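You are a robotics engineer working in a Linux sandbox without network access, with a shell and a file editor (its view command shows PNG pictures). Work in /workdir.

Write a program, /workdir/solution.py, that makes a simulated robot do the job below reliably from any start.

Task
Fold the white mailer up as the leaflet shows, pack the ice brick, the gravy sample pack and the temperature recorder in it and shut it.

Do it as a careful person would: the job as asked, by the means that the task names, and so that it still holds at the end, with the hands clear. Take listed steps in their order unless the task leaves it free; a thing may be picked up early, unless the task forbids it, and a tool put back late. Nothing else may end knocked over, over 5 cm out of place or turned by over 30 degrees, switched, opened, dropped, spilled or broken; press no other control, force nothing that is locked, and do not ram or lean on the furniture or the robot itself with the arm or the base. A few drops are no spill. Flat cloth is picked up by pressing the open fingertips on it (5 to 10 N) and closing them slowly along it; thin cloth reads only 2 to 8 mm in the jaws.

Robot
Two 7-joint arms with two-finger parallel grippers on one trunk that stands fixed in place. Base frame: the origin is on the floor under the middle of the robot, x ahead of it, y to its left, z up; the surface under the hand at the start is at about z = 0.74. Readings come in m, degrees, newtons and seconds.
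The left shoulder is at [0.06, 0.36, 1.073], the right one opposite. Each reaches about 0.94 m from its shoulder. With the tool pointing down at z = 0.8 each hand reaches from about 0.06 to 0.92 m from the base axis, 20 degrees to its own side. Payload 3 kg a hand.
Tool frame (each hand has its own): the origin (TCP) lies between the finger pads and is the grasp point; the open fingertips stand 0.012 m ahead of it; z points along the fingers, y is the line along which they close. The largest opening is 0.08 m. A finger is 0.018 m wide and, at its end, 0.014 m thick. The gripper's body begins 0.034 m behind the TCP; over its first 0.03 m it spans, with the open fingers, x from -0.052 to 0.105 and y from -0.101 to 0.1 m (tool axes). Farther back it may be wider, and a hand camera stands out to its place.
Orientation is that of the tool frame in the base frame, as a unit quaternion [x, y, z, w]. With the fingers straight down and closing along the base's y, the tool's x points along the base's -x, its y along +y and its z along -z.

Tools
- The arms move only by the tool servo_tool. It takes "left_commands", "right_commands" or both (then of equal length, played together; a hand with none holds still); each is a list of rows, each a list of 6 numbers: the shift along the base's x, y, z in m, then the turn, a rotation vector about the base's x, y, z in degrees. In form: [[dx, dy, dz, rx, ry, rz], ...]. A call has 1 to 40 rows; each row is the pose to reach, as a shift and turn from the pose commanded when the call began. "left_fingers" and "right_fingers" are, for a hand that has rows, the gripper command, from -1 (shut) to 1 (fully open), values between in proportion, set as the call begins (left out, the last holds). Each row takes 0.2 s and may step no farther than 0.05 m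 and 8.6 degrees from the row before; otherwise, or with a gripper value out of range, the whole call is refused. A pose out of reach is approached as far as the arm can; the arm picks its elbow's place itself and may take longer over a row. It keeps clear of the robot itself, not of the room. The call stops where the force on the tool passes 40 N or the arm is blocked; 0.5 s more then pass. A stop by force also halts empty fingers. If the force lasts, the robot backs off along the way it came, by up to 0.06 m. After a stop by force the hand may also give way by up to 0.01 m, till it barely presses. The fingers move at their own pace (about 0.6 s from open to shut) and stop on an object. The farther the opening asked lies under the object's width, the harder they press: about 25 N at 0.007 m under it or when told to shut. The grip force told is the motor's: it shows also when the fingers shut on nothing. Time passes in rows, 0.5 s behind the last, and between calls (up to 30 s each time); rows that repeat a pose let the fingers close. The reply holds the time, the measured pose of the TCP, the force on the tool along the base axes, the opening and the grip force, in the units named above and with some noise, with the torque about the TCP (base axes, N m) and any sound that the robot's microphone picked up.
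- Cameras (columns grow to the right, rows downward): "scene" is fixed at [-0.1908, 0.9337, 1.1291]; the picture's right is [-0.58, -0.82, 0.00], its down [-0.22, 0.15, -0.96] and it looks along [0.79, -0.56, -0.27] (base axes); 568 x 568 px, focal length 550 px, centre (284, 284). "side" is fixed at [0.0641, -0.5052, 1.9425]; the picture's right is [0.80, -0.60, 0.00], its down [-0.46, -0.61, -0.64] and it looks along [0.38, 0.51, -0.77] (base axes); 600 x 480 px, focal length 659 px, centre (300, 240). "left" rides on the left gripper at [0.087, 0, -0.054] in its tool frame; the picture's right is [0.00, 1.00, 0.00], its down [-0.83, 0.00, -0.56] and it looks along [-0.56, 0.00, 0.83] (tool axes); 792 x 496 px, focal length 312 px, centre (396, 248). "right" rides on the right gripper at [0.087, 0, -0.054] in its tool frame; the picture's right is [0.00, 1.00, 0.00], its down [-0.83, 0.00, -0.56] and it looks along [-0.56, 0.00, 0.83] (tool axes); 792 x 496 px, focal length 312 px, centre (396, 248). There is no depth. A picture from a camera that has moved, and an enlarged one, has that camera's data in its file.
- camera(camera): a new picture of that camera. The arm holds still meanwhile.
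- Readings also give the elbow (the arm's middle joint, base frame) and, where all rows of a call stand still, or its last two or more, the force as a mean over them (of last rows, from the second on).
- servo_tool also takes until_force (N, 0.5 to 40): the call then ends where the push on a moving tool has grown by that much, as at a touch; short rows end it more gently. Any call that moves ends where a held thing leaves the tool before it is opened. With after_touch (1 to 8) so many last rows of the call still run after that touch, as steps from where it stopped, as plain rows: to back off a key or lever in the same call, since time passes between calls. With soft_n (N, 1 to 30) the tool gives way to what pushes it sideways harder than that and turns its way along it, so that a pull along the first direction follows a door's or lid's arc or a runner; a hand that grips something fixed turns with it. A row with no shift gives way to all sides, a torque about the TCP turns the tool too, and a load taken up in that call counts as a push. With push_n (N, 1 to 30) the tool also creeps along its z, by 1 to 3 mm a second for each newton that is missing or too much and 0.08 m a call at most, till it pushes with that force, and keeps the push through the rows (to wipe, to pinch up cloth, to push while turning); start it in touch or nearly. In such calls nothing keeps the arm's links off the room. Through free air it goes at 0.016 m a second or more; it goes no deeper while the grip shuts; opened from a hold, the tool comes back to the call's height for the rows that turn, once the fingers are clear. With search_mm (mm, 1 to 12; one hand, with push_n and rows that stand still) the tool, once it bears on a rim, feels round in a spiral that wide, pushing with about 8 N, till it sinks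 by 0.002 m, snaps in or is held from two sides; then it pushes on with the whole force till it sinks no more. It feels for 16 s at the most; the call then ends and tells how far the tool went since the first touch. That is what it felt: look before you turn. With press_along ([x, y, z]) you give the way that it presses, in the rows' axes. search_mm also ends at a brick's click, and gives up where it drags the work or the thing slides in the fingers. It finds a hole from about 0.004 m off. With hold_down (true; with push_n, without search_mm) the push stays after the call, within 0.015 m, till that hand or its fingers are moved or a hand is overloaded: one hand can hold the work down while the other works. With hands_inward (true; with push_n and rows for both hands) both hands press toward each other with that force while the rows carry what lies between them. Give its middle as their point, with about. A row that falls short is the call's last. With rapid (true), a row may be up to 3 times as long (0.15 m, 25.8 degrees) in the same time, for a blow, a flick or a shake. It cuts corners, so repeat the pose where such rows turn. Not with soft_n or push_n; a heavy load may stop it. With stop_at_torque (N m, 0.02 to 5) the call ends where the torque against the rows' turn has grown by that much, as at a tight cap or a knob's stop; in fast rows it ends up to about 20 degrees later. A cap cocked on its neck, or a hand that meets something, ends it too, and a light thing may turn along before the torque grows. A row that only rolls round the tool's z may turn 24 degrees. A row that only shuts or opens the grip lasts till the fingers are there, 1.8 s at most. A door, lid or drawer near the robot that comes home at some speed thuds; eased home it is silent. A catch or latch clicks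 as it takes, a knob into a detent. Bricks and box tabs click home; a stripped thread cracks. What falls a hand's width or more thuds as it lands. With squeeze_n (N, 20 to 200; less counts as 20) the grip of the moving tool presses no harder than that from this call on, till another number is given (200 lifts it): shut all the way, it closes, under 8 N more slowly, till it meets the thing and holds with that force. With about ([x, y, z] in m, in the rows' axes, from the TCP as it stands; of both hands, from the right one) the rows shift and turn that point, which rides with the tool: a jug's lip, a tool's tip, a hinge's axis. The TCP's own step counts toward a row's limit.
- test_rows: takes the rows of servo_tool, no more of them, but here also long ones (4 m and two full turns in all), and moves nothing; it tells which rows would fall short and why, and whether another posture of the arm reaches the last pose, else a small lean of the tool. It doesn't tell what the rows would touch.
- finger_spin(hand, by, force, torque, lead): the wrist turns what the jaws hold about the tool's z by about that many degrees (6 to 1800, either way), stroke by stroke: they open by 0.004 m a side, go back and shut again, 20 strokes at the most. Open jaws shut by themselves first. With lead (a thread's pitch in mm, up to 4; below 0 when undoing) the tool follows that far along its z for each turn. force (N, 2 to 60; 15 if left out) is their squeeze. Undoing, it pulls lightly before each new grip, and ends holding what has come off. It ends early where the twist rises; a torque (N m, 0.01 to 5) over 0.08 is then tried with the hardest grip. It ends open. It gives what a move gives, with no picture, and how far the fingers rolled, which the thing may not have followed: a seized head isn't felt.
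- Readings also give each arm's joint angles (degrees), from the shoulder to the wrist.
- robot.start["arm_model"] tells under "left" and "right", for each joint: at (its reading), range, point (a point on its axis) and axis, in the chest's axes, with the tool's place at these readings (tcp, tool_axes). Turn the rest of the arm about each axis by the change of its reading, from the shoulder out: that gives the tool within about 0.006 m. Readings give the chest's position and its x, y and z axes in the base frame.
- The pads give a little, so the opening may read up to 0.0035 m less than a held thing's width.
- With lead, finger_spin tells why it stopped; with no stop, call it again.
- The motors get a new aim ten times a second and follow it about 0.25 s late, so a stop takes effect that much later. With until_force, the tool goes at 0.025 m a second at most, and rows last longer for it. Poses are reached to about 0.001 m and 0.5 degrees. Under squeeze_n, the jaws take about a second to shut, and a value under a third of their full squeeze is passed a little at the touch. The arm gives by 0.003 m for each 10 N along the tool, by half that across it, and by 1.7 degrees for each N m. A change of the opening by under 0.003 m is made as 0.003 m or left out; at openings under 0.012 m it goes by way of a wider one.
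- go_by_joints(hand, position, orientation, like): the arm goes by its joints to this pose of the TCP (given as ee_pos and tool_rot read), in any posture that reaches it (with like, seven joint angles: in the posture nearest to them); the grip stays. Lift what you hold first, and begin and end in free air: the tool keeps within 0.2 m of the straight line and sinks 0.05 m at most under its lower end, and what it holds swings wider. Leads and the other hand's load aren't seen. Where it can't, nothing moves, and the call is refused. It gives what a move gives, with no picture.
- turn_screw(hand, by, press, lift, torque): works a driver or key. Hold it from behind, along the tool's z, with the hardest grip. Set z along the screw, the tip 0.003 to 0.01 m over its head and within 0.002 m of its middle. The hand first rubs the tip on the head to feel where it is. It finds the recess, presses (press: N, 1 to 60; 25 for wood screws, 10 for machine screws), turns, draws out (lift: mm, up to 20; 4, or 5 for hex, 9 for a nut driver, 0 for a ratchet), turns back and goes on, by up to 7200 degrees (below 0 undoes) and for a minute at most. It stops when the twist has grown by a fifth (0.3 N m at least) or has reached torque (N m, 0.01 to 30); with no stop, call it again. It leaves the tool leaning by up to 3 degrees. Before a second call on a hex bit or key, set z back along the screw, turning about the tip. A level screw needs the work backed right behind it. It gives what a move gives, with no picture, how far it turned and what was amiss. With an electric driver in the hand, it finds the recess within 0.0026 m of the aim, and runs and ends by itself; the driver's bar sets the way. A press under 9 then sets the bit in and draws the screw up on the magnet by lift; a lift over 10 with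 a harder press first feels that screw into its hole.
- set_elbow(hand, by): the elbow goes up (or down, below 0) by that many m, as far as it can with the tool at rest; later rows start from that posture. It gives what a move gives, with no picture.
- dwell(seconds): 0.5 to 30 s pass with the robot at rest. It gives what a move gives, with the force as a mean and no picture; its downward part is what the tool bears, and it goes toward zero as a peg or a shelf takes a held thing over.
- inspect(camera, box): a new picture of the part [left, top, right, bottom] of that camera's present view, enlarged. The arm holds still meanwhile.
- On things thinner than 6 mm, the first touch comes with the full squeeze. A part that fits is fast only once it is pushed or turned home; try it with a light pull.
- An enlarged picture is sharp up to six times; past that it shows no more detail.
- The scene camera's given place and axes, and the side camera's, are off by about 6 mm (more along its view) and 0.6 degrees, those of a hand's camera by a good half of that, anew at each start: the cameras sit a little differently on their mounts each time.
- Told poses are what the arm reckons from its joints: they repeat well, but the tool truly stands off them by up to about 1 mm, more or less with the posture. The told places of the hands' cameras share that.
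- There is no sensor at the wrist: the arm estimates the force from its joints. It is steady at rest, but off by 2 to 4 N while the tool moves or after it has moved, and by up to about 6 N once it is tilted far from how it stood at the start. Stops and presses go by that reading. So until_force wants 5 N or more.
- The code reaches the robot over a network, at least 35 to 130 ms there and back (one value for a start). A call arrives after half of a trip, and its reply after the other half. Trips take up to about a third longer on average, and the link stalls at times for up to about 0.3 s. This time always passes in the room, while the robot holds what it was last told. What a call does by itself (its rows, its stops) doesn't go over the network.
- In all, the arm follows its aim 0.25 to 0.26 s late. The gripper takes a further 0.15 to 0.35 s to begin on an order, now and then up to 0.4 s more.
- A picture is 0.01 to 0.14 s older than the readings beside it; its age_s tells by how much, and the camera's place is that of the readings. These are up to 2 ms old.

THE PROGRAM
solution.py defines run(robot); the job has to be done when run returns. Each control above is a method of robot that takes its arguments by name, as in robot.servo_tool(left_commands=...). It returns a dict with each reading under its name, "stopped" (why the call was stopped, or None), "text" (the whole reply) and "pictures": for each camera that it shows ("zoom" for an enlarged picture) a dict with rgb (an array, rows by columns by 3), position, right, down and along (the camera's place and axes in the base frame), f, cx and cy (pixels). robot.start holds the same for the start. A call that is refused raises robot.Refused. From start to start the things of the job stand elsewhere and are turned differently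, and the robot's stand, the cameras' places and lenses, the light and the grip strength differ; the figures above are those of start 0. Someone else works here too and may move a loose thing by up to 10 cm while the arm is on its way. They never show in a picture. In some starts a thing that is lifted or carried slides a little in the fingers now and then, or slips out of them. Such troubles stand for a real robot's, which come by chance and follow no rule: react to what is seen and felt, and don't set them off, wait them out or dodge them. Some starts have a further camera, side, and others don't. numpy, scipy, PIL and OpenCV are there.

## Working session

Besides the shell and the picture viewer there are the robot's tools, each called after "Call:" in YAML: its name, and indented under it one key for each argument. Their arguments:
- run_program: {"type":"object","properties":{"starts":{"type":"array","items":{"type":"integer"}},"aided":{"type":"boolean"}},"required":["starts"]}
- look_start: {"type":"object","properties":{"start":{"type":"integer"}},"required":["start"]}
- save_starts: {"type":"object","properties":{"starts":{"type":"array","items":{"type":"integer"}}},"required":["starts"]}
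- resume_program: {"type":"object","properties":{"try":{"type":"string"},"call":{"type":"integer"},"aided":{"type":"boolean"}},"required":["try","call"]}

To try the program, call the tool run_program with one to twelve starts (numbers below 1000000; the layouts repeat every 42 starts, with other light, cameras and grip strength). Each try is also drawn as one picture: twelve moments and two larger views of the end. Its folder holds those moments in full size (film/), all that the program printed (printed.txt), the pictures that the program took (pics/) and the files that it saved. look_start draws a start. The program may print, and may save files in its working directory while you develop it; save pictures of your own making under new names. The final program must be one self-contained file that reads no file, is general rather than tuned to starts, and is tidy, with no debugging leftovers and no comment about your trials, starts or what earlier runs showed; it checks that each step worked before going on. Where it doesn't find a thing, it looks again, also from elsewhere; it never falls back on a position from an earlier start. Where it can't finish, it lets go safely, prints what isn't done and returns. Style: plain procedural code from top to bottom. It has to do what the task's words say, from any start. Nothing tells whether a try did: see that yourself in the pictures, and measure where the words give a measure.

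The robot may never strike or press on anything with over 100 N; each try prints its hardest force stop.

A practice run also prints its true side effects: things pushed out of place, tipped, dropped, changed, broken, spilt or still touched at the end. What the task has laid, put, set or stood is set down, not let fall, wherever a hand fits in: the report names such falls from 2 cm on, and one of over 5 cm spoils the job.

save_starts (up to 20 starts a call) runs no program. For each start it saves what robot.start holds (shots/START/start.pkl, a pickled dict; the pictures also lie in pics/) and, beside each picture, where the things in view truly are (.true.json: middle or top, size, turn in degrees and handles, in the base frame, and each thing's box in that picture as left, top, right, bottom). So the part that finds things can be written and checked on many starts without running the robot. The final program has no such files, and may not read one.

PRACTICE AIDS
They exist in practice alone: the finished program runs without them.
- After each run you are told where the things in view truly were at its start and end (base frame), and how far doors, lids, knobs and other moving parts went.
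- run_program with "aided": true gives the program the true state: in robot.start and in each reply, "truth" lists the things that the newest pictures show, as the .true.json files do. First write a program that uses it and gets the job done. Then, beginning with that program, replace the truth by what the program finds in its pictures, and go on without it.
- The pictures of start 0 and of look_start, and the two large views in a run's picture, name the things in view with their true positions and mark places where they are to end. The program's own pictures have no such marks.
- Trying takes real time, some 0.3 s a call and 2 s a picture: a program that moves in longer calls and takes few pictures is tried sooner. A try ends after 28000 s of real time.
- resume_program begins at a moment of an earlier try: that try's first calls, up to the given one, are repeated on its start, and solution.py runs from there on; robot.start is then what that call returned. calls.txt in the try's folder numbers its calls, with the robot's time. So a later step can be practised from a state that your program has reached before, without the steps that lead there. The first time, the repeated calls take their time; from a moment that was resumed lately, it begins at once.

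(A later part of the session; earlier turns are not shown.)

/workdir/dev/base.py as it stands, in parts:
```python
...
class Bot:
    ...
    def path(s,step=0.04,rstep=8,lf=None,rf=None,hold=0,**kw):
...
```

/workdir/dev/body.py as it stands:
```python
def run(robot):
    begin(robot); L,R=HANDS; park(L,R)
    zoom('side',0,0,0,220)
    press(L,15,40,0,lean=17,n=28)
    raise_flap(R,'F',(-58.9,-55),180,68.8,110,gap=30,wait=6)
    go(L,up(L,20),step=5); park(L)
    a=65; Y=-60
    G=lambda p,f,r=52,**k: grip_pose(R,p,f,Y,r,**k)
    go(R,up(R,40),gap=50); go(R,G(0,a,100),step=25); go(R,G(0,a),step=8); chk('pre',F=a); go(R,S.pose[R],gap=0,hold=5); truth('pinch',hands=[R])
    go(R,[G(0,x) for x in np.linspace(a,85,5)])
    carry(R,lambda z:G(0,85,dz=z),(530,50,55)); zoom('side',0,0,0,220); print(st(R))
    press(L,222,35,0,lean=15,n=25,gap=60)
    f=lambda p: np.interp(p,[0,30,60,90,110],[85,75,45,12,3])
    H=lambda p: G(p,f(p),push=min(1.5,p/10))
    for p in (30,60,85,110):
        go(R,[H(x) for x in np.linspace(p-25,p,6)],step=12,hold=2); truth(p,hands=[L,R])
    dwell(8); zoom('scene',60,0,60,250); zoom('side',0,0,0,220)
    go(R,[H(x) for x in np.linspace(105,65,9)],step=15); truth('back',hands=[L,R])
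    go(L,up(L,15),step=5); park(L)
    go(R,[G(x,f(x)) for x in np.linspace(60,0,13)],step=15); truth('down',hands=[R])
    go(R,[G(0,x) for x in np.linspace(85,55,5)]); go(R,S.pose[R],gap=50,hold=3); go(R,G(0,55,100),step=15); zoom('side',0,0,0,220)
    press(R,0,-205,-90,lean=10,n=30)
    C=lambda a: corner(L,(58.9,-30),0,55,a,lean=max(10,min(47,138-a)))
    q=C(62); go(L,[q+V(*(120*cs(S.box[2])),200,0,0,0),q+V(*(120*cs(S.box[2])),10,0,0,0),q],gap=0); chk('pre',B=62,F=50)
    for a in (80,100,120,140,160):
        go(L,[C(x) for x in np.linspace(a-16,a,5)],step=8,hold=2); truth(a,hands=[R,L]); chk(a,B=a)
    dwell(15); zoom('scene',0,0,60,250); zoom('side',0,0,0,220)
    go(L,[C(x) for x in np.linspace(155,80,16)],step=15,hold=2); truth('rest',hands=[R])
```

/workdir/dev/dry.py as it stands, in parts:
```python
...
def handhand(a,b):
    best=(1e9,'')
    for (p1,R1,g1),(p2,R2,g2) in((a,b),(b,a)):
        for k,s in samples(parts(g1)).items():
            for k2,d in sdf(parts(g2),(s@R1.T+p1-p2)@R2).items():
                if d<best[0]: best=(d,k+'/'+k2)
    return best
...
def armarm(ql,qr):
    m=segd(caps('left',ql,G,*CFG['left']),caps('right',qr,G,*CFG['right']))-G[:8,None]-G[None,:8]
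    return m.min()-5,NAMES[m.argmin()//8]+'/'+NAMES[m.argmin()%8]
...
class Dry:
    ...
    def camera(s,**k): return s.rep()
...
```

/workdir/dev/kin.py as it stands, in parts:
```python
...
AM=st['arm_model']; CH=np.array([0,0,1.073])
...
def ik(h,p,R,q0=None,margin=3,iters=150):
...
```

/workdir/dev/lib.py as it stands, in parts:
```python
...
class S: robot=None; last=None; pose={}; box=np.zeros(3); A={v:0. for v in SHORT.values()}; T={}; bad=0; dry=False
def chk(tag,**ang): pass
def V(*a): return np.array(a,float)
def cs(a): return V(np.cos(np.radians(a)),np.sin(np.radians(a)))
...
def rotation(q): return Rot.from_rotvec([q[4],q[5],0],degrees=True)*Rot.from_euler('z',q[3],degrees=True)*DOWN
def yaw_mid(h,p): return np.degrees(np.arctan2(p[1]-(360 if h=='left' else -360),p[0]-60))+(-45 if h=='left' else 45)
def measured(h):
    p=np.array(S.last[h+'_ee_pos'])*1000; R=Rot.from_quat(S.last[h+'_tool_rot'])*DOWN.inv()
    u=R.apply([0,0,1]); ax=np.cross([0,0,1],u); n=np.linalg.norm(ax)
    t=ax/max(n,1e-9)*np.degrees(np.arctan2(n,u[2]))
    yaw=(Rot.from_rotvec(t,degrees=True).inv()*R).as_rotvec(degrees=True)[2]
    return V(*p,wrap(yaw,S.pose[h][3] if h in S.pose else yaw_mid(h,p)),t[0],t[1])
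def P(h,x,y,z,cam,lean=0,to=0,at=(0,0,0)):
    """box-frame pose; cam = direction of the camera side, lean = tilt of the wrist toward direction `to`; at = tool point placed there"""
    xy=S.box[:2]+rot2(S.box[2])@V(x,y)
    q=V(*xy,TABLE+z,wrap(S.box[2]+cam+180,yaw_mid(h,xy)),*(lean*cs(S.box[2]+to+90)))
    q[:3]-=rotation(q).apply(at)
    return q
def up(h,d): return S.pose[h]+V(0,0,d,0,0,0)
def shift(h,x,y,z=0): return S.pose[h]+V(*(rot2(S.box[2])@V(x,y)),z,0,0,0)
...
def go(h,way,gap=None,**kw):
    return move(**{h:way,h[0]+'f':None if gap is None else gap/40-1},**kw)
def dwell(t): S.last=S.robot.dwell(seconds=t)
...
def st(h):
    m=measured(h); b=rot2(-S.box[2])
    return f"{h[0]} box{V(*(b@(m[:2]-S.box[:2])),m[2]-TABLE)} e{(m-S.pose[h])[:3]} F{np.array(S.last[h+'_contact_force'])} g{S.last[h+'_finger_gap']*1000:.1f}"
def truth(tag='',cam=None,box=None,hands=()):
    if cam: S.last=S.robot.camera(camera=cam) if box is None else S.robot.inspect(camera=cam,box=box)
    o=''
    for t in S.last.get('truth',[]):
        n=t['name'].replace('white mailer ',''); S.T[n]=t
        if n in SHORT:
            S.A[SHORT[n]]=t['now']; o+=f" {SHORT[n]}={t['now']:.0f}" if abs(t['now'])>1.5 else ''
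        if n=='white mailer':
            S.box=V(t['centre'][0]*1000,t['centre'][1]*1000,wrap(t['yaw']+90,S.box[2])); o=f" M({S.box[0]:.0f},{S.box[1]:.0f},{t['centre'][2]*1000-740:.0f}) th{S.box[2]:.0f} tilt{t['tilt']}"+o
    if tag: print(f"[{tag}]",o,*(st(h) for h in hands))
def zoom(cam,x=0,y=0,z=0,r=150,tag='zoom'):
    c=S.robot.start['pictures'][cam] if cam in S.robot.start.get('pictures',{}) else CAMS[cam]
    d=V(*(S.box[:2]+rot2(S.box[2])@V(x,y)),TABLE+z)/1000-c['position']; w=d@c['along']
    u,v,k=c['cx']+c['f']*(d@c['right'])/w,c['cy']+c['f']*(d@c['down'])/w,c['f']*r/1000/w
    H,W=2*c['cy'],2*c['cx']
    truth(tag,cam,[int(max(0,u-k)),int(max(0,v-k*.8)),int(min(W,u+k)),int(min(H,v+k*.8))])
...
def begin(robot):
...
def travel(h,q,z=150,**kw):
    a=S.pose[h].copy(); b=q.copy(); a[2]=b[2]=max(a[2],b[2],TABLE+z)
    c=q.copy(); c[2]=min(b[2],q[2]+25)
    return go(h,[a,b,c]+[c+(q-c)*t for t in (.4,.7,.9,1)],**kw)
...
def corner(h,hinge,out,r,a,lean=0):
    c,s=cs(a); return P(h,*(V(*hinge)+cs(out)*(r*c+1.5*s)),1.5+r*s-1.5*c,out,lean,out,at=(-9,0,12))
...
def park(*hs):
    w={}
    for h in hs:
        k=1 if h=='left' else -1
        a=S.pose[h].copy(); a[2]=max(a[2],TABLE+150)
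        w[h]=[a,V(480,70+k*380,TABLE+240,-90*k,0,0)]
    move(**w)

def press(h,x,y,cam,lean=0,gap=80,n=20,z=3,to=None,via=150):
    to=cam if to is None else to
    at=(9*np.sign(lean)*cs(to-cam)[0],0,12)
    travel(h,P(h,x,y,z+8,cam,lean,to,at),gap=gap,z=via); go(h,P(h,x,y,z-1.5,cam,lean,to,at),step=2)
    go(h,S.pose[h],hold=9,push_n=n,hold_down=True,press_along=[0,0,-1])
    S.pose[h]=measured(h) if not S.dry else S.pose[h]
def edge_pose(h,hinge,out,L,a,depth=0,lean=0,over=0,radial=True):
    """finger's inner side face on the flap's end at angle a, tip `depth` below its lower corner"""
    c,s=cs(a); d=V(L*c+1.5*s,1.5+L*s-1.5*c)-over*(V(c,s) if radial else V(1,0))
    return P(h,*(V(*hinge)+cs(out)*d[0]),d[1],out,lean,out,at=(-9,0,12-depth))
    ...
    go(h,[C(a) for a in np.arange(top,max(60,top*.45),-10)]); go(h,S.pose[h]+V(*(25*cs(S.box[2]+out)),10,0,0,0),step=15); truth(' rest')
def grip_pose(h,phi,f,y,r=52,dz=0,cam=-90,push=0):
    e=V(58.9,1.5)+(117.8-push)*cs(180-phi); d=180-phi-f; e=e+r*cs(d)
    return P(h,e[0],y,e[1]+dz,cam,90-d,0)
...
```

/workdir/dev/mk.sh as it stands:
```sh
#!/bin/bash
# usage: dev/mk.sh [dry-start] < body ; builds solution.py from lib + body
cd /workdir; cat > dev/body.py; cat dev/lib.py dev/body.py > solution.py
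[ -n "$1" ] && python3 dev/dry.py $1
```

```bash
cd /workdir && cat > dev/ev.py <<'EOF'
import sys; sys.path.insert(0,'/workdir/dev')
import numpy as np
from lib import *
from kin import fk,ik,AM
from dry import armarm,handhand,handcard
Q0={'left':np.array([-25,10,0,125,0,35,-70.]),'right':np.array([25,10,0,125,0,35,70.])}
def solve(h,q,q0=None):
    p=q[:3]/1000; R=rotation(q)
    if q0 is None:
        q0=Q0[h].copy(); v=q.copy(); v[3]=yaw_mid(h,q[:2]); v[4:]=0; v[2]=max(v[2],900)
        q0[0]=np.degrees(np.arctan2(q[1]-(360 if h=='left' else -360),q[0]-60)); q0[6]=0
        for t in (0,.35,.7): w=v+(q-v)*t; q0,e=ik(h,w[:3]/1000,rotation(w),q0,iters=15)
    j,e=ik(h,p,R,q0,iters=30); rg=np.array(AM[h]['range'])
    m=np.minimum(j-rg[:,0],rg[:,1]-j); m[3]=min(m[3],j[3]-35)
    return j,(m.min() if e<1e-3 else -50-e*1000),m.argmin()
def pair(L,R,gl=40,gr=40,hh=False):
    """L,R: lists of poses (or one); returns worst joint margins and clearance"""
    L=np.atleast_2d(L);R=np.atleast_2d(R); jl=jr=None; out=[1e9,1e9,1e9]; w=['','','']
    for i in range(max(len(L),len(R))):
        if i<len(L): jl,ml,kl=solve('left',L[i],jl)
        if i<len(R): jr,mr,kr=solve('right',R[i],jr)
        d,t=armarm(jl,jr)
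        if hh:
            a,b=L[min(i,len(L)-1)],R[min(i,len(R)-1)]
            d2,t2=handhand((a[:3],rotation(a).as_matrix(),gl),(b[:3],rotation(b).as_matrix(),gr))
            if d2<d: d,t=d2,t2
        for k,(v,s) in enumerate(((ml,f'j{kl+1}'),(mr,f'j{kr+1}'),(d,t))):
            if v<out[k]: out[k]=v; w[k]=s
    return out,w
def fmt(r): return ' '.join(f'{v:.0f}{s}' for v,s in zip(*r))
if __name__=='__main__': print(AM['left']['range'])
EOF
python3 dev/ev.py; cat > /tmp/s1.py <<'EOF'
import sys; sys.path.insert(0,'/workdir/dev')
from ev import *
L,R=HANDS
f=lambda p: np.interp(p,[0,30,60,90,110],[85,75,45,12,3])
for box in [(530,0,55),(530,-50,70),(530,-50,90),(560,-50,105),(590,-50,120),(530,-100,90),(560,0,105)]:
    S.box=V(*box)
    for Y,cam,hy in ((-60,-90,35),(60,90,-35),(60,-90,-35),(-60,90,35)):
        Rr=[grip_pose(R,p,f(p),Y,cam=cam) for p in(0,40,80,110)]
        print(box,'flip',Y,cam,fmt(pair(P(L,222,hy,3,0,15,0),Rr)))
    for s in(-1,1):
        Ll=[corner(L,(58.9,30*s),0,55,a,lean=max(10,min(47,138-a))) for a in(62,90,120,160)]
        h=P(R,0,205*s,3,90*s,10,90*s)
        print('   Bpush',s,h[:2],fmt(pair(Ll,h)))
EOF
python3 /tmp/s1.py
```

```text
[[-164.0, 164.0], [-99.0, 99.0], [-164.0, 164.0], [6.0, 174.0], [-164.0, 164.0], [-33.0, 179.0], [-209.0, 119.0]]
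(530, 0, 55) flip -60 -90 52j2 -52j4 37l7/handU
(530, 0, 55) flip 60 90 43j2 22j4 -57j6/l7
(530, 0, 55) flip 60 -90 43j2 22j4 -57j6/l7
(530, 0, 55) flip -60 90 52j2 -52j4 37l7/handU
   Bpush -1 [ 697.9 -117.6] 35j2 43j2 31l7/j6
   Bpush 1 [362.1 117.6] 43j2 29j7 -20j6/j6
(530, -50, 70) flip -60 -90 50j4 29j4 37l7/handU
(530, -50, 70) flip 60 90 49j2 31j4 -60j6/handU
(530, -50, 70) flip 60 -90 49j2 31j4 -60j6/handU
(530, -50, 70) flip -60 90 50j4 29j4 37l7/handU
   Bpush -1 [ 722.6 -120.1] 34j2 37j2 10l7/j6
   Bpush 1 [337.4  20.1] 40j2 33j4 4j6/l7
(530, -50, 90) flip -60 -90 32j4 41j4 37l7/handU
(530, -50, 90) flip 60 90 45j4 32j4 -53j6/handU
(530, -50, 90) flip 60 -90 45j4 32j4 -53j6/handU
(530, -50, 90) flip -60 90 32j4 42j4 37l7/handU
   Bpush -1 [735. -50.] 37j2 20j4 -1l7/j6
   Bpush 1 [325. -50.] 31j6 21j4 5j6/l7
(560, -50, 105) flip -60 -90 28j4 45j4 37l7/handU
(560, -50, 105) flip 60 90 37j6 40j4 -37j6/handU
(560, -50, 105) flip 60 -90 37j6 40j4 -37j6/handU
(560, -50, 105) flip -60 90 28j4 46j4 23l7/j6
   Bpush -1 [758.    3.1] 23j6 -72j4 -15l7/j6
   Bpush 1 [ 362.  -103.1] 14j6 18j4 20j6/l7
(590, -50, 120) flip -60 -90 22j6 37j7 27l7/j6
(590, -50, 120) flip 60 90 29j6 48j4 0j6/handU
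(590, -50, 120) flip 60 -90 29j6 34j7 0j6/handU
(590, -50, 120) flip -60 90 22j6 53j4 6l7/j6
   Bpush -1 [767.5  52.5] 6j6 -102j4 -33l7/j6
   Bpush 1 [ 412.5 -152.5] -62j6 19j4 27j6/l7
(530, -100, 90) flip -60 -90 36j4 50j4 37l7/handU
(530, -100, 90) flip 60 90 47j6 28j4 -44j6/handU
(530, -100, 90) flip 60 -90 47j6 28j4 -44j6/handU
(530, -100, 90) flip -60 90 36j4 50j4 37l7/handU
   Bpush -1 [ 735. -100.] 34j2 30j4 -1l7/j6
   Bpush 1 [ 325. -100.] 29j6 16j4 15j6/l7
(560, 0, 105) flip -60 -90 25j4 30j4 37l7/handU
(560, 0, 105) flip 60 90 35j4 45j4 -51j6/handU
(560, 0, 105) flip 60 -90 35j4 45j4 -51j6/handU
(560, 0, 105) flip -60 90 25j4 32j4 24l7/j6
   Bpush -1 [758.   53.1] 26j6 -92j4 -39l7/j6
   Bpush 1 [362.  -53.1] 17j6 23j4 6j6/l7
```

```bash
cd /workdir && cat > /tmp/s1.py <<'EOF'
import sys; sys.path.insert(0,'/workdir/dev')
from ev import *
L,R=HANDS
f=lambda p: np.interp(p,[0,30,60,90,110],[85,75,45,12,3])
for box in [(500,0,70),(500,0,80),(480,0,70),(500,-20,70),(480,20,75),(480,-20,65)]:
    S.box=V(*box)
    Rr=[grip_pose(R,p,f(p),-60) for p in(0,40,80,110)]
    print(box,'flip',fmt(pair(P(L,222,35,3,0,15,0),Rr)))
    for y in(-10,20):
        Ll=[corner(L,(58.9,y),0,55,a,lean=max(10,min(47,138-a))) for a in(62,90,120,160)]
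        h=P(R,0,-205,3,-90,10,-90)
        print('   Bpush',y,h[:2],fmt(pair(Ll,h)))
EOF
python3 /tmp/s1.py
```

```text
(500, 0, 70) flip 42j4 23j4 37l7/handU
   Bpush -10 [692.6 -70.1] 44j2 39j2 32l7/j6
   Bpush 20 [692.6 -70.1] 43j4 39j2 59l7/j6
(500, 0, 80) flip 33j4 28j4 37l7/handU
   Bpush -10 [701.9 -35.6] 42j4 34j4 24l7/j6
   Bpush 20 [701.9 -35.6] 37j4 34j4 52l7/j6
(480, 0, 70) flip 38j4 31j4 37l7/handU
   Bpush -10 [672.6 -70.1] 45j4 43j2 33l7/j6
   Bpush 20 [672.6 -70.1] 39j4 43j2 60l7/j6
(500, -20, 70) flip 43j4 30j4 37l7/handU
   Bpush -10 [692.6 -90.1] 41j2 41j2 31l7/j6
   Bpush 20 [692.6 -90.1] 45j4 41j2 57l7/j6
(480, 20, 75) flip 33j4 25j4 37l7/handU
   Bpush -10 [678.  -33.1] 41j4 39j2 30l7/j6
   Bpush 20 [678.  -33.1] 36j4 39j2 57l7/j6
(480, -20, 65) flip 44j4 35j4 37l7/handU
   Bpush -10 [ 665.8 -106.6] 42j2 46j2 36l7/j6
   Bpush 20 [ 665.8 -106.6] 43j4 46j2 62l7/j6
```

```bash
cd /workdir && sed -e 's/(530,50,55)/(500,5,72)/' -e 's/(58.9,-30)/(58.9,-10)/' dev/body.py > /tmp/b.py && dev/mk.sh 3 < /tmp/b.py | grep -v chk
```

```text
!! go(R,[H(x) for x in np.linspace(p-25,p,6)],step=12 {'arm': (5, 'j6/pilot row 6/12')}
!! go(R,[H(x) for x in np.linspace(105,65,9)],step=15 {'arm': (4, 'j6/pilot row 0/9')}
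dry done 47 calls
```

Call:
run_program:
  starts: [3]
  aided: true

```text
start 3: the program crashed; ended at 62 s after 26 calls; force stops 1, the hardest at 40 N; side effects: none; picture: runs/033_start3/film.png
truly, at the start (base frame, m): white mailer middle [0.541, 0.143, 0.741], turned -26.0 degrees; ice brick middle [0.419, -0.265, 0.748], turned 35.0 degrees; white mailer inside top [0.543, 0.146, 0.743], turned -26.0 degrees; gravy sample pack middle [0.68, -0.27, 0.748], turned -150.0 degrees; temperature recorder middle [0.562, -0.197, 0.748], turned 64.0 degrees; white mailer right back ear middle [0.691, 0.173, 0.741], turned to 0.0 degrees (shut 90.0, open 0.0); white mailer back wall middle [0.582, 0.227, 0.741], turned to -0.0 degrees (shut 90.0, open 0.0); white mailer right lid wing middle [0.723, 0.261, 0.741], turned to 0.0 degrees (shut 90.0, open 0.0); white mailer right outer wall middle [0.661, 0.085, 0.741], turned to -0.0 degrees (shut 90.0, open 0.0); white mailer lid middle [0.622, 0.31, 0.741], turned to -0.0 degrees (shut 90.0, open 0.0); white mailer right wall top middle [0.695, 0.069, 0.741], turned to 0.0 degrees (shut 90.0, open 0.0); white mailer right inner wall middle [0.729, 0.052, 0.741], turned to 0.0 degrees (shut 90.0, open 0.0); white mailer right front ear middle [0.61, 0.007, 0.741], turned to -0.0 degrees (shut 90.0, open 0.0); white mailer left back ear middle [0.472, 0.279, 0.741], turned to 0.0 degrees (shut 90.0, open 0.0); white mailer front wall middle [0.501, 0.059, 0.741], turned to 0.0 degrees (shut 90.0, open 0.0); white mailer tuck flap middle [0.66, 0.389, 0.741], turned to -0.0 degrees (shut 90.0, open 0.0)
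truly, at the end (base frame, m): white mailer middle [0.544, 0.146, 0.741], turned -25.0 degrees; ice brick middle [0.419, -0.265, 0.748], turned 35.0 degrees; white mailer inside top [0.545, 0.15, 0.743], turned -25.0 degrees; gravy sample pack middle [0.68, -0.27, 0.748], turned -150.0 degrees; temperature recorder middle [0.562, -0.197, 0.748], turned 64.0 degrees; white mailer right front ear middle [0.614, 0.011, 0.742], turned to 0.0 degrees (shut 90.0, open 0.0); white mailer front wall middle [0.504, 0.062, 0.742], turned to 1.0 degrees (shut 90.0, open 0.0); white mailer right outer wall middle [0.664, 0.089, 0.742], turned to 0.0 degrees (shut 90.0, open 0.0); white mailer right wall top middle [0.698, 0.073, 0.742], turned to -0.0 degrees (shut 90.0, open 0.0); white mailer right inner wall middle [0.732, 0.058, 0.742], turned to -0.0 degrees (shut 90.0, open 0.0); white mailer left front ear middle [0.395, 0.114, 0.742], turned to 0.0 degrees (shut 90.0, open 0.0); white mailer left lid wing middle [0.52, 0.362, 0.742], turned to 0.0 degrees (shut 90.0, open 0.0); white mailer left back ear middle [0.473, 0.281, 0.742], turned to 0.0 degrees (shut 90.0, open 0.0); white mailer right back ear middle [0.693, 0.178, 0.742], turned to 0.0 degrees (shut 90.0, open 0.0); white mailer tuck flap middle [0.66, 0.394, 0.741], turned to 0.0 degrees (shut 90.0, open 0.0); white mailer left outer wall middle [0.423, 0.202, 0.742], turned to 0.0 degrees (shut 90.0, open 0.0)
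truly, parts that move: white mailer right back ear turns from 90 (shut) to 0 (open) degrees: 0 at the start, 0 to 0 on the way, 0 at the end; white mailer back wall turns from 90 (shut) to 0 (open) degrees: -0 at the start, -0 to -0 on the way, 0 at the end; white mailer right lid wing turns from 90 (shut) to 0 (open) degrees: 0 at the start, 0 to 0 on the way, 0 at the end; white mailer right outer wall turns from 90 (shut) to 0 (open) degrees: -0 at the start, -0 to -0 on the way, 0 at the end; white mailer lid turns from 90 (shut) to 0 (open) degrees: -0 at the start, -0 to -0 on the way, 0 at the end; white mailer right wall top turns from 90 (shut) to 0 (open) degrees: 0 at the start, 0 to 0 on the way, -0 at the end; white mailer right inner wall turns from 90 (shut) to 0 (open) degrees: 0 at the start, 0 to 0 on the way, -0 at the end; white mailer right front ear turns from 90 (shut) to 0 (open) degrees: -0 at the start, -0 to -0 on the way, 0 at the end
Traceback (most recent call last):
  File "solution.py", line 159, in run
    carry(R,lambda z:G(0,85,dz=z),(500,5,72)); zoom('side',0,0,0,220); print(st(R))
                                                                             ~~^^^
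  File "solution.py", line 61, in st
    m=measured(h); b=rot2(-S.box[2])
  File "solution.py", line 15, in measured
    p=np.array(S.last[h+'_ee_pos'])*1000; R=Rot.from_quat(S.last[h+'_tool_rot'])*DOWN.inv()
               ~~~~~~^^^^^^^^^^^^^
KeyError: 'right_ee_pos'
```

```bash
cd /workdir && d=$(ls -d runs/*|tail -1); cat $d/log.txt; ls $d $d/pics | head -40
```

```text
[begin]  M(541,143,1) th64 tilt0
[zoom]  M(541,143,1) th64 tilt0
  stopped: stopped in row 3 (right hand): the force on the tool passed its limit at 40 of 8 l box[ 9.6 39.3 17.7] e[0.3 0.  0.4] F[ 0.3 -1.5  4.3] g80.0 r box[-142.5  -55.3   13. ] e[-4.1 -8.9  1.7] F[-2.9  1.2  1.5] g30.1
[ s1]  M(543,145,1) th65 tilt0 r box[-129.8  -51.7   38.7] e[ 0.2  0.6 -0.6] F[ 2.7  2.  -0.3] g30.1
[ rest]  M(543,145,1) th65 tilt0
[ top]  M(544,146,1) th65 tilt0 r box[-56.8 -54.7  58. ] e[ 0.3  0.1 -0.6] F[ 0.1  0.4 -2.1] g30.1
[ rest]  M(544,146,1) th65 tilt0
[pinch]  M(544,146,1) th65 tilt0 r box[-80.5 -60.7  47.6] e[ 0.8  0.1 -1. ] F[-1.7  2.1 -0.1] g0.0
[zoom]  M(544,146,1) th65 tilt0
runs/033_start3:
calls.txt
film
film.png
log.txt
pics
printed.txt
solution.py

runs/033_start3/pics:
000_left.json
000_left.png
000_right.json
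000_right.png
000_scene.json
000_scene.png
000_side.json
000_side.png
002_zoom.json
002_zoom.png
034_zoom.json
034_zoom.png
```

```bash
cd /workdir && python3 - <<'EOF'
s=open('dev/lib.py').read()
s=s.replace("""    if cam: S.last=S.robot.camera(camera=cam) if box is None else S.robot.inspect(camera=cam,box=box)
""","""    if cam: S.last={**S.last,**(S.robot.camera(camera=cam) if box is None else S.robot.inspect(camera=cam,box=box))}
""")
open('dev/lib.py','w').write(s)
EOF
dev/mk.sh <<'EOF'
def run(robot):
    begin(robot); L,R=HANDS; park(L,R)
    import io,contextlib
    S.box=V(470,-80,64)
    for gap in(30,0):
      for lean,to in((0,0),(3,180),(3,0),(4,135)):
        res=[]
        for depth in(-.8,-.3,.3,.8,2):
          for step in(1.5,5):
            at=(9*np.sign(lean)*cs(to-180)[0],0,12)
            Q=lambda x,z:P(R,x,0,z,180,lean,to,at)
            with contextlib.redirect_stdout(io.StringIO()):
                go(R,Q(-15,12),gap=gap,step=10); ok=go(R,[Q(-15,4),Q(-15,-depth)],step=1.5)
                if not ok: res.append('D'); continue
                ok=go(R,[Q(15,-depth),Q(-15,-depth)],step=step,hold=2)
            res.append(f"{S.last['right_contact_force'][2]:.0f}" if ok else 'X')
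          res.append('|')
        print(gap,lean,to,*res)
EOF
```

```text
(no output)
```

Call:
run_program:
  starts: [3]

```text
start 3: the program ran to its end; ended at 571 s after 258 calls; force stops 47, the hardest at 40 N; side effects: none; picture: runs/034_start3/film.png
truly, at the start (base frame, m): white mailer middle [0.541, 0.143, 0.741], turned -26.0 degrees; ice brick middle [0.419, -0.265, 0.748], turned 35.0 degrees; white mailer inside top [0.543, 0.146, 0.743], turned -26.0 degrees; gravy sample pack middle [0.68, -0.27, 0.748], turned -150.0 degrees; temperature recorder middle [0.562, -0.197, 0.748], turned 64.0 degrees; white mailer right back ear middle [0.691, 0.173, 0.741], turned to 0.0 degrees (shut 90.0, open 0.0); white mailer back wall middle [0.582, 0.227, 0.741], turned to -0.0 degrees (shut 90.0, open 0.0); white mailer right lid wing middle [0.723, 0.261, 0.741], turned to 0.0 degrees (shut 90.0, open 0.0); white mailer right outer wall middle [0.661, 0.085, 0.741], turned to -0.0 degrees (shut 90.0, open 0.0); white mailer lid middle [0.622, 0.31, 0.741], turned to -0.0 degrees (shut 90.0, open 0.0); white mailer right wall top middle [0.695, 0.069, 0.741], turned to 0.0 degrees (shut 90.0, open 0.0); white mailer right inner wall middle [0.729, 0.052, 0.741], turned to 0.0 degrees (shut 90.0, open 0.0); white mailer right front ear middle [0.61, 0.007, 0.741], turned to -0.0 degrees (shut 90.0, open 0.0); white mailer left back ear middle [0.472, 0.279, 0.741], turned to 0.0 degrees (shut 90.0, open 0.0); white mailer front wall middle [0.501, 0.059, 0.741], turned to 0.0 degrees (shut 90.0, open 0.0); white mailer tuck flap middle [0.66, 0.389, 0.741], turned to -0.0 degrees (shut 90.0, open 0.0)
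truly, at the end (base frame, m): white mailer middle [0.541, 0.143, 0.741], turned -26.0 degrees; ice brick middle [0.419, -0.265, 0.748], turned 35.0 degrees; white mailer inside top [0.543, 0.146, 0.743], turned -26.0 degrees; gravy sample pack middle [0.68, -0.27, 0.748], turned -150.0 degrees; temperature recorder middle [0.562, -0.197, 0.748], turned 64.0 degrees; white mailer front wall middle [0.501, 0.059, 0.741], turned to 0.0 degrees (shut 90.0, open 0.0); white mailer right front ear middle [0.61, 0.007, 0.741], turned to -0.0 degrees (shut 90.0, open 0.0); white mailer left front ear middle [0.392, 0.113, 0.741], turned to -0.0 degrees (shut 90.0, open 0.0); white mailer right outer wall middle [0.661, 0.085, 0.741], turned to -0.0 degrees (shut 90.0, open 0.0); white mailer left lid wing middle [0.52, 0.359, 0.741], turned to 0.0 degrees (shut 90.0, open 0.0); white mailer right wall top middle [0.695, 0.069, 0.741], turned to 0.0 degrees (shut 90.0, open 0.0); white mailer left outer wall middle [0.421, 0.201, 0.741], turned to -0.0 degrees (shut 90.0, open 0.0); white mailer left back ear middle [0.472, 0.279, 0.741], turned to 0.0 degrees (shut 90.0, open 0.0); white mailer right inner wall middle [0.729, 0.052, 0.741], turned to 0.0 degrees (shut 90.0, open 0.0); white mailer tuck flap middle [0.66, 0.389, 0.741], turned to -0.0 degrees (shut 90.0, open 0.0); white mailer lid middle [0.622, 0.31, 0.741], turned to -0.0 degrees (shut 90.0, open 0.0)
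truly, parts that move: white mailer right back ear turns from 90 (shut) to 0 (open) degrees: 0 at the start, 0 to 0 on the way, 0 at the end; white mailer back wall turns from 90 (shut) to 0 (open) degrees: -0 at the start, -0 to -0 on the way, -0 at the end; white mailer right lid wing turns from 90 (shut) to 0 (open) degrees: 0 at the start, 0 to 0 on the way, 0 at the end; white mailer right outer wall turns from 90 (shut) to 0 (open) degrees: -0 at the start, -0 to -0 on the way, -0 at the end; white mailer lid turns from 90 (shut) to 0 (open) degrees: -0 at the start, -0 to -0 on the way, -0 at the end; white mailer right wall top turns from 90 (shut) to 0 (open) degrees: 0 at the start, 0 to 0 on the way, 0 at the end; white mailer right inner wall turns from 90 (shut) to 0 (open) degrees: 0 at the start, 0 to 0 on the way, 0 at the end; white mailer right front ear turns from 90 (shut) to 0 (open) degrees: -0 at the start, -0 to -0 on the way, -0 at the end
```

```bash
cd /workdir && d=$(ls -d runs/*|tail -1); cat $d/log.txt
```

```text
[begin] 
30 0 0 2 1 | X X | X X | X X | X X |
30 3 180 -1 X | -1 1 | X D | X X | X X |
30 3 0 0 1 | 1 X | D X | X X | X X |
30 4 135 3 5 | 5 4 | 5 7 | 7 7 | 9 X |
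0 0 0 1 1 | 3 4 | 4 X | X X | X X |
0 3 180 0 X | X X | X X | X X | X X |
0 3 0 -1 0 | X X | X X | X X | X X |
0 4 135 4 5 | 5 6 | 5 4 | 7 6 | X X |
```

```bash
cd /workdir
dev/mk.sh <<'EOF'
def run(robot):
    begin(robot); L,R=HANDS; park(L,R)
    import io,contextlib
    zoom('side',0,0,0,220)
    press(L,15,40,0,lean=17,n=28)
    def Q(x,z,gap,ly,lx):
        lean=np.hypot(ly,lx); to=180+np.degrees(np.arctan2(lx,ly))
        q=P(R,x,-55,0,180,lean,to,at=(-9,0,12))
        low=min((rotation(q).apply([a,b*(gap/2+14),12])[2] for a in(-9,9) for b in(-1,1)))
        q[2]=TABLE+z-low; return q
    travel(R,Q(-140,10,30,0,0),gap=30)
    for gap,ly,lx,z in [(30,1.5,1.5,-.5),(30,-1.5,1.5,-.5),(0,1.5,1.5,-.5),(0,-1.5,1.5,-.5),(30,2.5,2.5,-.5),(12,2,2,-.5),(30,0,0,.8),(30,0,0,1.2),(30,0,0,1.6),(30,0,0,2),(0,0,0,1.2),(30,1.5,1.5,.8),(30,-2,0,1.2),(30,1,1,-.5),(30,1.5,1.5,-1.5)]:
        with contextlib.redirect_stdout(io.StringIO()):
            go(R,Q(-135,10,gap,ly,lx),gap=gap,step=10,hold=3)
            ok=go(R,[Q(-135,4,gap,ly,lx),Q(-135,z,gap,ly,lx)],step=1.5,hold=2); e0=(measured(R)-S.pose[R])[2]
            ok=ok and go(R,Q(-123.7,z,gap,ly,lx),step=1.5,hold=2); s=st(R)
            ok=ok and go(R,Q(-122.7,z+13,gap,ly,lx),step=2,hold=3); truth(); a=S.A['F']
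            go(R,shift(R,-12,0),step=3); truth(); b=S.A['F']
        print(gap,ly,lx,z,'ok' if ok else 'STOP',f'e0={e0:.1f}',a,b,s)
        go(R,[up(R,20),Q(-112,20,gap,3,3),Q(-112,8,gap,3,3)],step=10); ok=go(R,Q(-112,2.5,gap,3,3),step=1.5,hold=6) and ok; go(R,Q(-112,20,gap,3,3),step=10); go(R,Q(-135,20,gap,3,3)); truth(' flat')
        if not ok: go(L,up(L,20),step=5); press(L,15,40,0,lean=17,n=28,via=30)
EOF
```

```text
(no output)
```

Call:
run_program:
  starts: [3]
  aided: true

```text
start 3: the program ran to its end; ended at 273 s after 144 calls; force stops 1, the hardest at 40 N; side effects: sample box is still touched; picture: runs/035_start3/film.png
truly, at the start (base frame, m): white mailer middle [0.541, 0.143, 0.741], turned -26.0 degrees; ice brick middle [0.419, -0.265, 0.748], turned 35.0 degrees; white mailer inside top [0.543, 0.146, 0.743], turned -26.0 degrees; gravy sample pack middle [0.68, -0.27, 0.748], turned -150.0 degrees; temperature recorder middle [0.562, -0.197, 0.748], turned 64.0 degrees; white mailer right back ear middle [0.691, 0.173, 0.741], turned to 0.0 degrees (shut 90.0, open 0.0); white mailer back wall middle [0.582, 0.227, 0.741], turned to -0.0 degrees (shut 90.0, open 0.0); white mailer right lid wing middle [0.723, 0.261, 0.741], turned to 0.0 degrees (shut 90.0, open 0.0); white mailer right outer wall middle [0.661, 0.085, 0.741], turned to -0.0 degrees (shut 90.0, open 0.0); white mailer lid middle [0.622, 0.31, 0.741], turned to -0.0 degrees (shut 90.0, open 0.0); white mailer right wall top middle [0.695, 0.069, 0.741], turned to 0.0 degrees (shut 90.0, open 0.0); white mailer right inner wall middle [0.729, 0.052, 0.741], turned to 0.0 degrees (shut 90.0, open 0.0); white mailer right front ear middle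 [0.61, 0.007, 0.741], turned to -0.0 degrees (shut 90.0, open 0.0); white mailer left back ear middle [0.472, 0.279, 0.741], turned to 0.0 degrees (shut 90.0, open 0.0); white mailer front wall middle [0.501, 0.059, 0.741], turned to 0.0 degrees (shut 90.0, open 0.0); white mailer tuck flap middle [0.66, 0.389, 0.741], turned to -0.0 degrees (shut 90.0, open 0.0)
truly, at the end (base frame, m): white mailer middle [0.549, 0.146, 0.741], turned -24.0 degrees; ice brick middle [0.419, -0.265, 0.748], turned 35.0 degrees; white mailer inside top [0.55, 0.15, 0.743], turned -24.0 degrees; gravy sample pack middle [0.68, -0.27, 0.748], turned -150.0 degrees; temperature recorder middle [0.562, -0.197, 0.748], turned 64.0 degrees; white mailer front wall middle [0.511, 0.061, 0.741], turned to 0.0 degrees (shut 90.0, open 0.0); white mailer right front ear middle [0.622, 0.013, 0.742], turned to 0.0 degrees (shut 90.0, open 0.0); white mailer back wall middle [0.587, 0.232, 0.741], turned to 0.0 degrees (shut 90.0, open 0.0); white mailer left outer wall middle [0.427, 0.2, 0.742], turned to 0.1 degrees (shut 90.0, open 0.0); white mailer left back ear middle [0.475, 0.28, 0.742], turned to 0.0 degrees (shut 90.0, open 0.0); white mailer left front ear middle [0.401, 0.111, 0.742], turned to 0.0 degrees (shut 90.0, open 0.0); white mailer left wall top middle [0.393, 0.215, 0.742], turned to -0.0 degrees (shut 90.0, open 0.0); white mailer right outer wall middle [0.67, 0.092, 0.742], turned to 0.0 degrees (shut 90.0, open 0.0); white mailer left inner wall middle [0.359, 0.231, 0.742], turned to -0.0 degrees (shut 90.0, open 0.0); white mailer lid middle [0.624, 0.316, 0.742], turned to -0.0 degrees (shut 90.0, open 0.0); white mailer right back ear middle [0.697, 0.181,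 0.742], turned to 0.0 degrees (shut 90.0, open 0.0)
truly, parts that move: white mailer right back ear turns from 90 (shut) to 0 (open) degrees: 0 at the start, 0 to 0 on the way, 0 at the end; white mailer back wall turns from 90 (shut) to 0 (open) degrees: -0 at the start, -0 to -0 on the way, 0 at the end; white mailer right lid wing turns from 90 (shut) to 0 (open) degrees: 0 at the start, 0 to 0 on the way, 0 at the end; white mailer right outer wall turns from 90 (shut) to 0 (open) degrees: -0 at the start, -0 to -0 on the way, 0 at the end; white mailer lid turns from 90 (shut) to 0 (open) degrees: -0 at the start, -0 to -0 on the way, -0 at the end; white mailer right wall top turns from 90 (shut) to 0 (open) degrees: 0 at the start, 0 to 0 on the way, -0 at the end; white mailer right inner wall turns from 90 (shut) to 0 (open) degrees: 0 at the start, 0 to 0 on the way, 0 at the end; white mailer right front ear turns from 90 (shut) to 0 (open) degrees: -0 at the start, -0 to -0 on the way, 0 at the end
```

```bash
cd /workdir && d=$(ls -d runs/*|tail -1); cat $d/log.txt
```

```text
[begin]  M(541,143,1) th64 tilt0
[zoom]  M(541,143,1) th64 tilt0
30 1.5 1.5 -0.5 ok e0=1.0 7.8 0.0 r box[-135.8  -55.2   13.2] e[-1.3 -2.5  0.7] F[-4.7 -7.1  7.5] g29.9
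[ flat]  M(542,143,1) th64 tilt0
30 -1.5 1.5 -0.5 ok e0=1.0 7.4 0.0 r box[-135.1  -56.1   13.5] e[-0.5 -2.8  1. ] F[-5.2 -5.7  7.9] g29.9
[ flat]  M(543,143,1) th64 tilt0
0 1.5 1.5 -0.5 ok e0=1.2 6.9 0.1 r box[-135.4  -55.5   13.3] e[-0.9 -2.2  1.2] F[-3.2 -5.9  5.2] g0.0
[ flat]  M(543,144,1) th65 tilt0
0 -1.5 1.5 -0.5 ok e0=1.1 6.9 0.3 r box[-136.1  -55.7   13.2] e[-1.2 -3.5  1.1] F[-7.4 -7.2  8.1] g0.0
[ flat]  M(544,144,1) th65 tilt0
30 2.5 2.5 -0.5 ok e0=0.9 7.5 0.0 r box[-136.4  -55.1   14.3] e[-1.7 -2.7  1.2] F[-5.4 -6.1  5.6] g29.9
[ flat]  M(544,144,1) th65 tilt0
12 2 2 -0.5 ok e0=1.2 7.3 0.0 r box[-136.   -55.6   13.4] e[-1.1 -2.6  0.9] F[-4.  -5.   8.5] g12.0
[ flat]  M(545,144,1) th65 tilt0
30 0 0 0.8 STOP e0=-0.2 0.0 0.0 r box[-136.5  -54.4   13. ] e[0. 0. 0.] F[-0.7  1.1  2.8] g29.9
[ flat]  M(545,144,1) th65 tilt0
30 0 0 1.2 ok e0=0.4 0.0 0.0 r box[-135.3  -55.5   13.7] e[-0.7 -2.6  0.5] F[-0.6 -2.5 -0.5] g29.9
[ flat]  M(546,144,1) th65 tilt0
30 0 0 1.6 ok e0=0.2 8.6 0.0 r box[-134.7  -55.5   13.9] e[-0.4 -2.   0.3] F[-2.3 -5.8  1.5] g29.9
[ flat]  M(547,145,1) th65 tilt0
30 0 0 2 ok e0=-0.1 9.3 0.0 r box[-135.2  -55.4   13.8] e[-0.7 -2.5 -0.2] F[-3.3 -5.8  2.7] g29.9
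[ flat]  M(547,145,1) th66 tilt0
0 0 0 1.2 ok e0=0.3 8.2 0.0 r box[-135.5  -55.8   13.1] e[-0.5 -2.9 -0.1] F[-2.9 -5.1  2.9] g0.0
[ flat]  M(548,146,1) th66 tilt0
30 1.5 1.5 0.8 ok e0=0.1 8.8 0.0 r box[-136.4  -55.7   13.9] e[-1.  -3.3  0.1] F[-3.7 -6.1  1.2] g29.9
[ flat]  M(548,146,1) th66 tilt0
30 -2 0 1.2 ok e0=0.5 8.9 0.0 r box[-135.4  -55.3   13.6] e[-1.  -3.   0.1] F[-0.8 -4.1  0.5] g29.9
[ flat]  M(548,146,1) th66 tilt0
30 1 1 -0.5 ok e0=0.9 7.6 0.0 r box[-135.9  -55.5   13.3] e[-1.  -2.8  1.1] F[-2.2 -6.5  5.3] g29.9
[ flat]  M(549,146,1) th66 tilt0
30 1.5 1.5 -1.5 ok e0=2.1 7.6 0.0 r box[-136.2  -55.4   13.5] e[-1.2 -3.   2. ] F[-5.3 -8.   7.2] g29.9
[ flat]  M(549,146,1) th66 tilt0
```

```bash
cd /workdir && python3 - <<'EOF'
s=open('dev/lib.py').read()
a=s.index('def edge_pose'); b=s.index('def grip_pose')
s=s[:a]+'''TIP=12.6
def skew(h,x,y,z,out,lean,gap,side=1):
    """camera toward `out`; inner lower edge of the lower finger at (x,y,z); only one corner is lowest"""
    return P(h,x,y,z+(gap/2+14)*.02,out,np.hypot(lean,1.2),out+side*np.degrees(np.arctan2(1.2,lean)),at=(-9,0,TIP))
def raise_flap(h,name,hinge,out,L,top,gap=30,wait=0,leanmax=40):
    def E(a,depth=0,lean=1.2,over=0,radial=True):
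        c,s=cs(a); d=V(L*c+1.5*s,1.5+L*s-1.5*c)-over*(V(c,s) if radial else V(1,0))
        d-=depth*V(np.sin(np.radians(lean)),1)
        return skew(h,*(V(*hinge)+cs(out)*d[0]),d[1],out,lean,gap)
    travel(h,E(0,-5,over=-7),gap=gap); go(h,E(0,.3,over=-7),step=1.2)
    go(h,E(0,.3,over=4.5),step=1.5)
    go(h,[E(a,.3+a*.02,over=4.5) for a in np.linspace(0,26,10)],hold=5); truth(' s1',hands=[h])
    go(h,E(26,.7,over=-20),step=4); truth(' rest')
    a0=6 if S.dry else S.A[name]; d0=L*np.sin(np.radians(a0))-1.5
    go(h,[E(a0,d0-4,over=-9),E(a0,d0,over=-6)],step=3)
    lean=lambda a:1.2+(a-a0)*.4
    go(h,[E(a0,d0,1.2,x,False) for x in np.linspace(-5,3,6)]+[E(a,d0,lean(a),3,False) for a in np.linspace(a0,40,10)]+[E(a,d0+(13-d0)*(a-40)/30,lean(a),3*(70-a)/30,False) for a in np.linspace(40,70,8)[1:]])
    C=lambda a: corner(h,hinge,out,L-13,a,lean=min(leanmax,25+(a-70)*.3))
    go(h,[C(a) for a in np.arange(75,top+1,5)],hold=2); chk('top',**{name:top})
    if wait: dwell(wait)
    truth(' top',hands=[h])
    go(h,[C(a) for a in np.arange(top,max(60,top*.45),-10)]); go(h,S.pose[h]+V(*(25*cs(S.box[2]+out)),10,0,0,0),step=15); truth(' rest')
'''+s[b:]
open('dev/lib.py','w').write(s)
EOF
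dev/mk.sh 3 < /tmp/b.py | grep -v chk
```

```text
!! go(R,[H(x) for x in np.linspace(p-25,p,6)],step=12 {'arm': (5, 'j6/pilot row 6/12')}
!! go(R,[H(x) for x in np.linspace(105,65,9)],step=15 {'arm': (4, 'j6/pilot row 0/9')}
dry done 47 calls
```

Call:
run_program:
  starts: [3]
  aided: true

```text
start 3: the program ran to its end; ended at 90 s after 37 calls; force stops 0; side effects: sample box lid is still touched; picture: runs/036_start3/film.png
truly, at the start (base frame, m): white mailer middle [0.541, 0.143, 0.741], turned -26.0 degrees; ice brick middle [0.419, -0.265, 0.748], turned 35.0 degrees; white mailer inside top [0.543, 0.146, 0.743], turned -26.0 degrees; gravy sample pack middle [0.68, -0.27, 0.748], turned -150.0 degrees; temperature recorder middle [0.562, -0.197, 0.748], turned 64.0 degrees; white mailer right back ear middle [0.691, 0.173, 0.741], turned to 0.0 degrees (shut 90.0, open 0.0); white mailer back wall middle [0.582, 0.227, 0.741], turned to -0.0 degrees (shut 90.0, open 0.0); white mailer right lid wing middle [0.723, 0.261, 0.741], turned to 0.0 degrees (shut 90.0, open 0.0); white mailer right outer wall middle [0.661, 0.085, 0.741], turned to -0.0 degrees (shut 90.0, open 0.0); white mailer lid middle [0.622, 0.31, 0.741], turned to -0.0 degrees (shut 90.0, open 0.0); white mailer right wall top middle [0.695, 0.069, 0.741], turned to 0.0 degrees (shut 90.0, open 0.0); white mailer right inner wall middle [0.729, 0.052, 0.741], turned to 0.0 degrees (shut 90.0, open 0.0); white mailer right front ear middle [0.61, 0.007, 0.741], turned to -0.0 degrees (shut 90.0, open 0.0); white mailer left back ear middle [0.472, 0.279, 0.741], turned to 0.0 degrees (shut 90.0, open 0.0); white mailer front wall middle [0.501, 0.059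, 0.741], turned to 0.0 degrees (shut 90.0, open 0.0); white mailer tuck flap middle [0.66, 0.389, 0.741], turned to -0.0 degrees (shut 90.0, open 0.0)
truly, at the end (base frame, m): white mailer middle [0.542, 0.143, 0.742], turned -26.0 degrees; ice brick middle [0.419, -0.265, 0.748], turned 35.0 degrees; white mailer inside top [0.544, 0.147, 0.743], turned -26.0 degrees; gravy sample pack middle [0.68, -0.27, 0.748], turned -150.0 degrees; temperature recorder middle [0.562, -0.197, 0.748], turned 64.0 degrees; white mailer lid middle [0.623, 0.311, 0.741], turned to -0.0 degrees (shut 90.0, open 0.0); white mailer tuck flap middle [0.661, 0.39, 0.741], turned to 0.2 degrees (shut 90.0, open 0.0); white mailer left lid wing middle [0.521, 0.36, 0.742], turned to 0.2 degrees (shut 90.0, open 0.0); white mailer back wall middle [0.583, 0.228, 0.742], turned to -0.0 degrees (shut 90.0, open 0.0); white mailer right lid wing middle [0.724, 0.262, 0.742], turned to 0.0 degrees (shut 90.0, open 0.0); white mailer left back ear middle [0.473, 0.279, 0.742], turned to 0.1 degrees (shut 90.0, open 0.0); white mailer right back ear middle [0.692, 0.174, 0.742], turned to 0.0 degrees (shut 90.0, open 0.0); white mailer right outer wall middle [0.662, 0.086, 0.742], turned to -0.0 degrees (shut 90.0, open 0.0); white mailer right wall top middle [0.696, 0.07, 0.742], turned to -0.0 degrees (shut 90.0, open 0.0); white mailer front wall middle [0.502, 0.059, 0.742], turned to 0.8 degrees (shut 90.0, open 0.0); white mailer right front ear middle [0.612, 0.008, 0.742], turned to -0.0 degrees (shut 90.0, open 0.0)
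truly, parts that move: white mailer right back ear turns from 90 (shut) to 0 (open) degrees: 0 at the start, 0 to 0 on the way, 0 at the end; white mailer back wall turns from 90 (shut) to 0 (open) degrees: -0 at the start, -0 to -0 on the way, -0 at the end; white mailer right lid wing turns from 90 (shut) to 0 (open) degrees: 0 at the start, 0 to 0 on the way, 0 at the end; white mailer right outer wall turns from 90 (shut) to 0 (open) degrees: -0 at the start, -0 to -0 on the way, -0 at the end; white mailer lid turns from 90 (shut) to 0 (open) degrees: -0 at the start, -0 to -0 on the way, -0 at the end; white mailer right wall top turns from 90 (shut) to 0 (open) degrees: 0 at the start, 0 to 0 on the way, -0 at the end; white mailer right inner wall turns from 90 (shut) to 0 (open) degrees: 0 at the start, 0 to 0 on the way, -0 at the end; white mailer right front ear turns from 90 (shut) to 0 (open) degrees: -0 at the start, -0 to -0 on the way, -0 at the end
```

```bash
cd /workdir && d=$(ls -d runs/*|tail -1); cat $d/log.txt; ls $d/pics | grep zoom.png
```

```text
[begin]  M(541,143,1) th64 tilt0
[zoom]  M(541,143,1) th64 tilt0
[ s1]  M(542,143,1) th64 tilt0 r box[-127.9  -53.8   40.4] e[-0.9 -0.6 -0.1] F[ 0.   1.1 -0.7] g30.1
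[ rest]  M(542,143,1) th64 tilt0
[ top]  M(543,143,1) th64 tilt0 r box[-57.  -53.5  59.3] e[-0.9 -0.6  0.7] F[0.1 1.8 0.9] g30.1
[ rest]  M(543,143,1) th64 tilt0
[pinch]  M(542,143,2) th64 tilt0 r box[-81.1 -60.5  48.2] e[-0.7 -0.4 -0.4] F[ 1.9 -0.8 -0.5] g0.0
[zoom]  M(542,143,2) th64 tilt0
r box[-197.5  -90.9   52.9] e[-0.4 -0.4 -0.4] F[-0.8  2.7 -0.1] g0.0
[30]  M(542,143,2) th64 tilt0 l box[217.1  34.1  17.1] e[0.1 0.  0. ] F[-8.  -1.4 24.8] g60.0 r box[-29.2 -59.4 110.2] e[-0.9 -0.5  0.3] F[-1.3  0.7  0.2] g0.0
[60]  M(542,143,2) th64 tilt0 l box[217.2  34.   17.1] e[0.2 0.  0. ] F[-7.6 -1.5 24.6] g60.0 r box[ 13.3 -59.2 152.3] e[-1.2 -0.5 -0.1] F[ 0.9  0.3 -0.6] g0.0
  text: ['right hand OOR: row 5 (row 5: the arm is stretched; short by 0.005 m and 0.0 degrees)']
[85]  M(542,143,2) th64 tilt0 l box[217.2  34.   17.1] e[0.2 0.  0. ] F[-6.9 -2.5 24.3] g60.0 r box[ 44.6 -58.9 165.4] e[0. 0. 0.] F[ 0.9  1.3 -0.8] g0.0
  text: ['right hand OOR: row 1 (row 1: the arm is stretched; short by 0.007 m and 0.0 degrees)']
[110]  M(542,143,2) th64 tilt0 l box[217.2  34.   17.1] e[0.2 0.  0. ] F[-7.5 -1.6 24.5] g60.0 r box[ 44.8 -58.8 166.4] e[0. 0. 0.] F[ 1.   0.4 -0.1] g0.0
[zoom]  M(542,143,2) th64 tilt0
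[zoom]  M(542,143,2) th64 tilt0
  text: ['right hand OOR: row 1 (row 1: the arm is stretched; short by 0.013 m and 1.0 degrees)']
002_zoom.png
035_zoom.png
047_zoom.png
048_zoom.png
```

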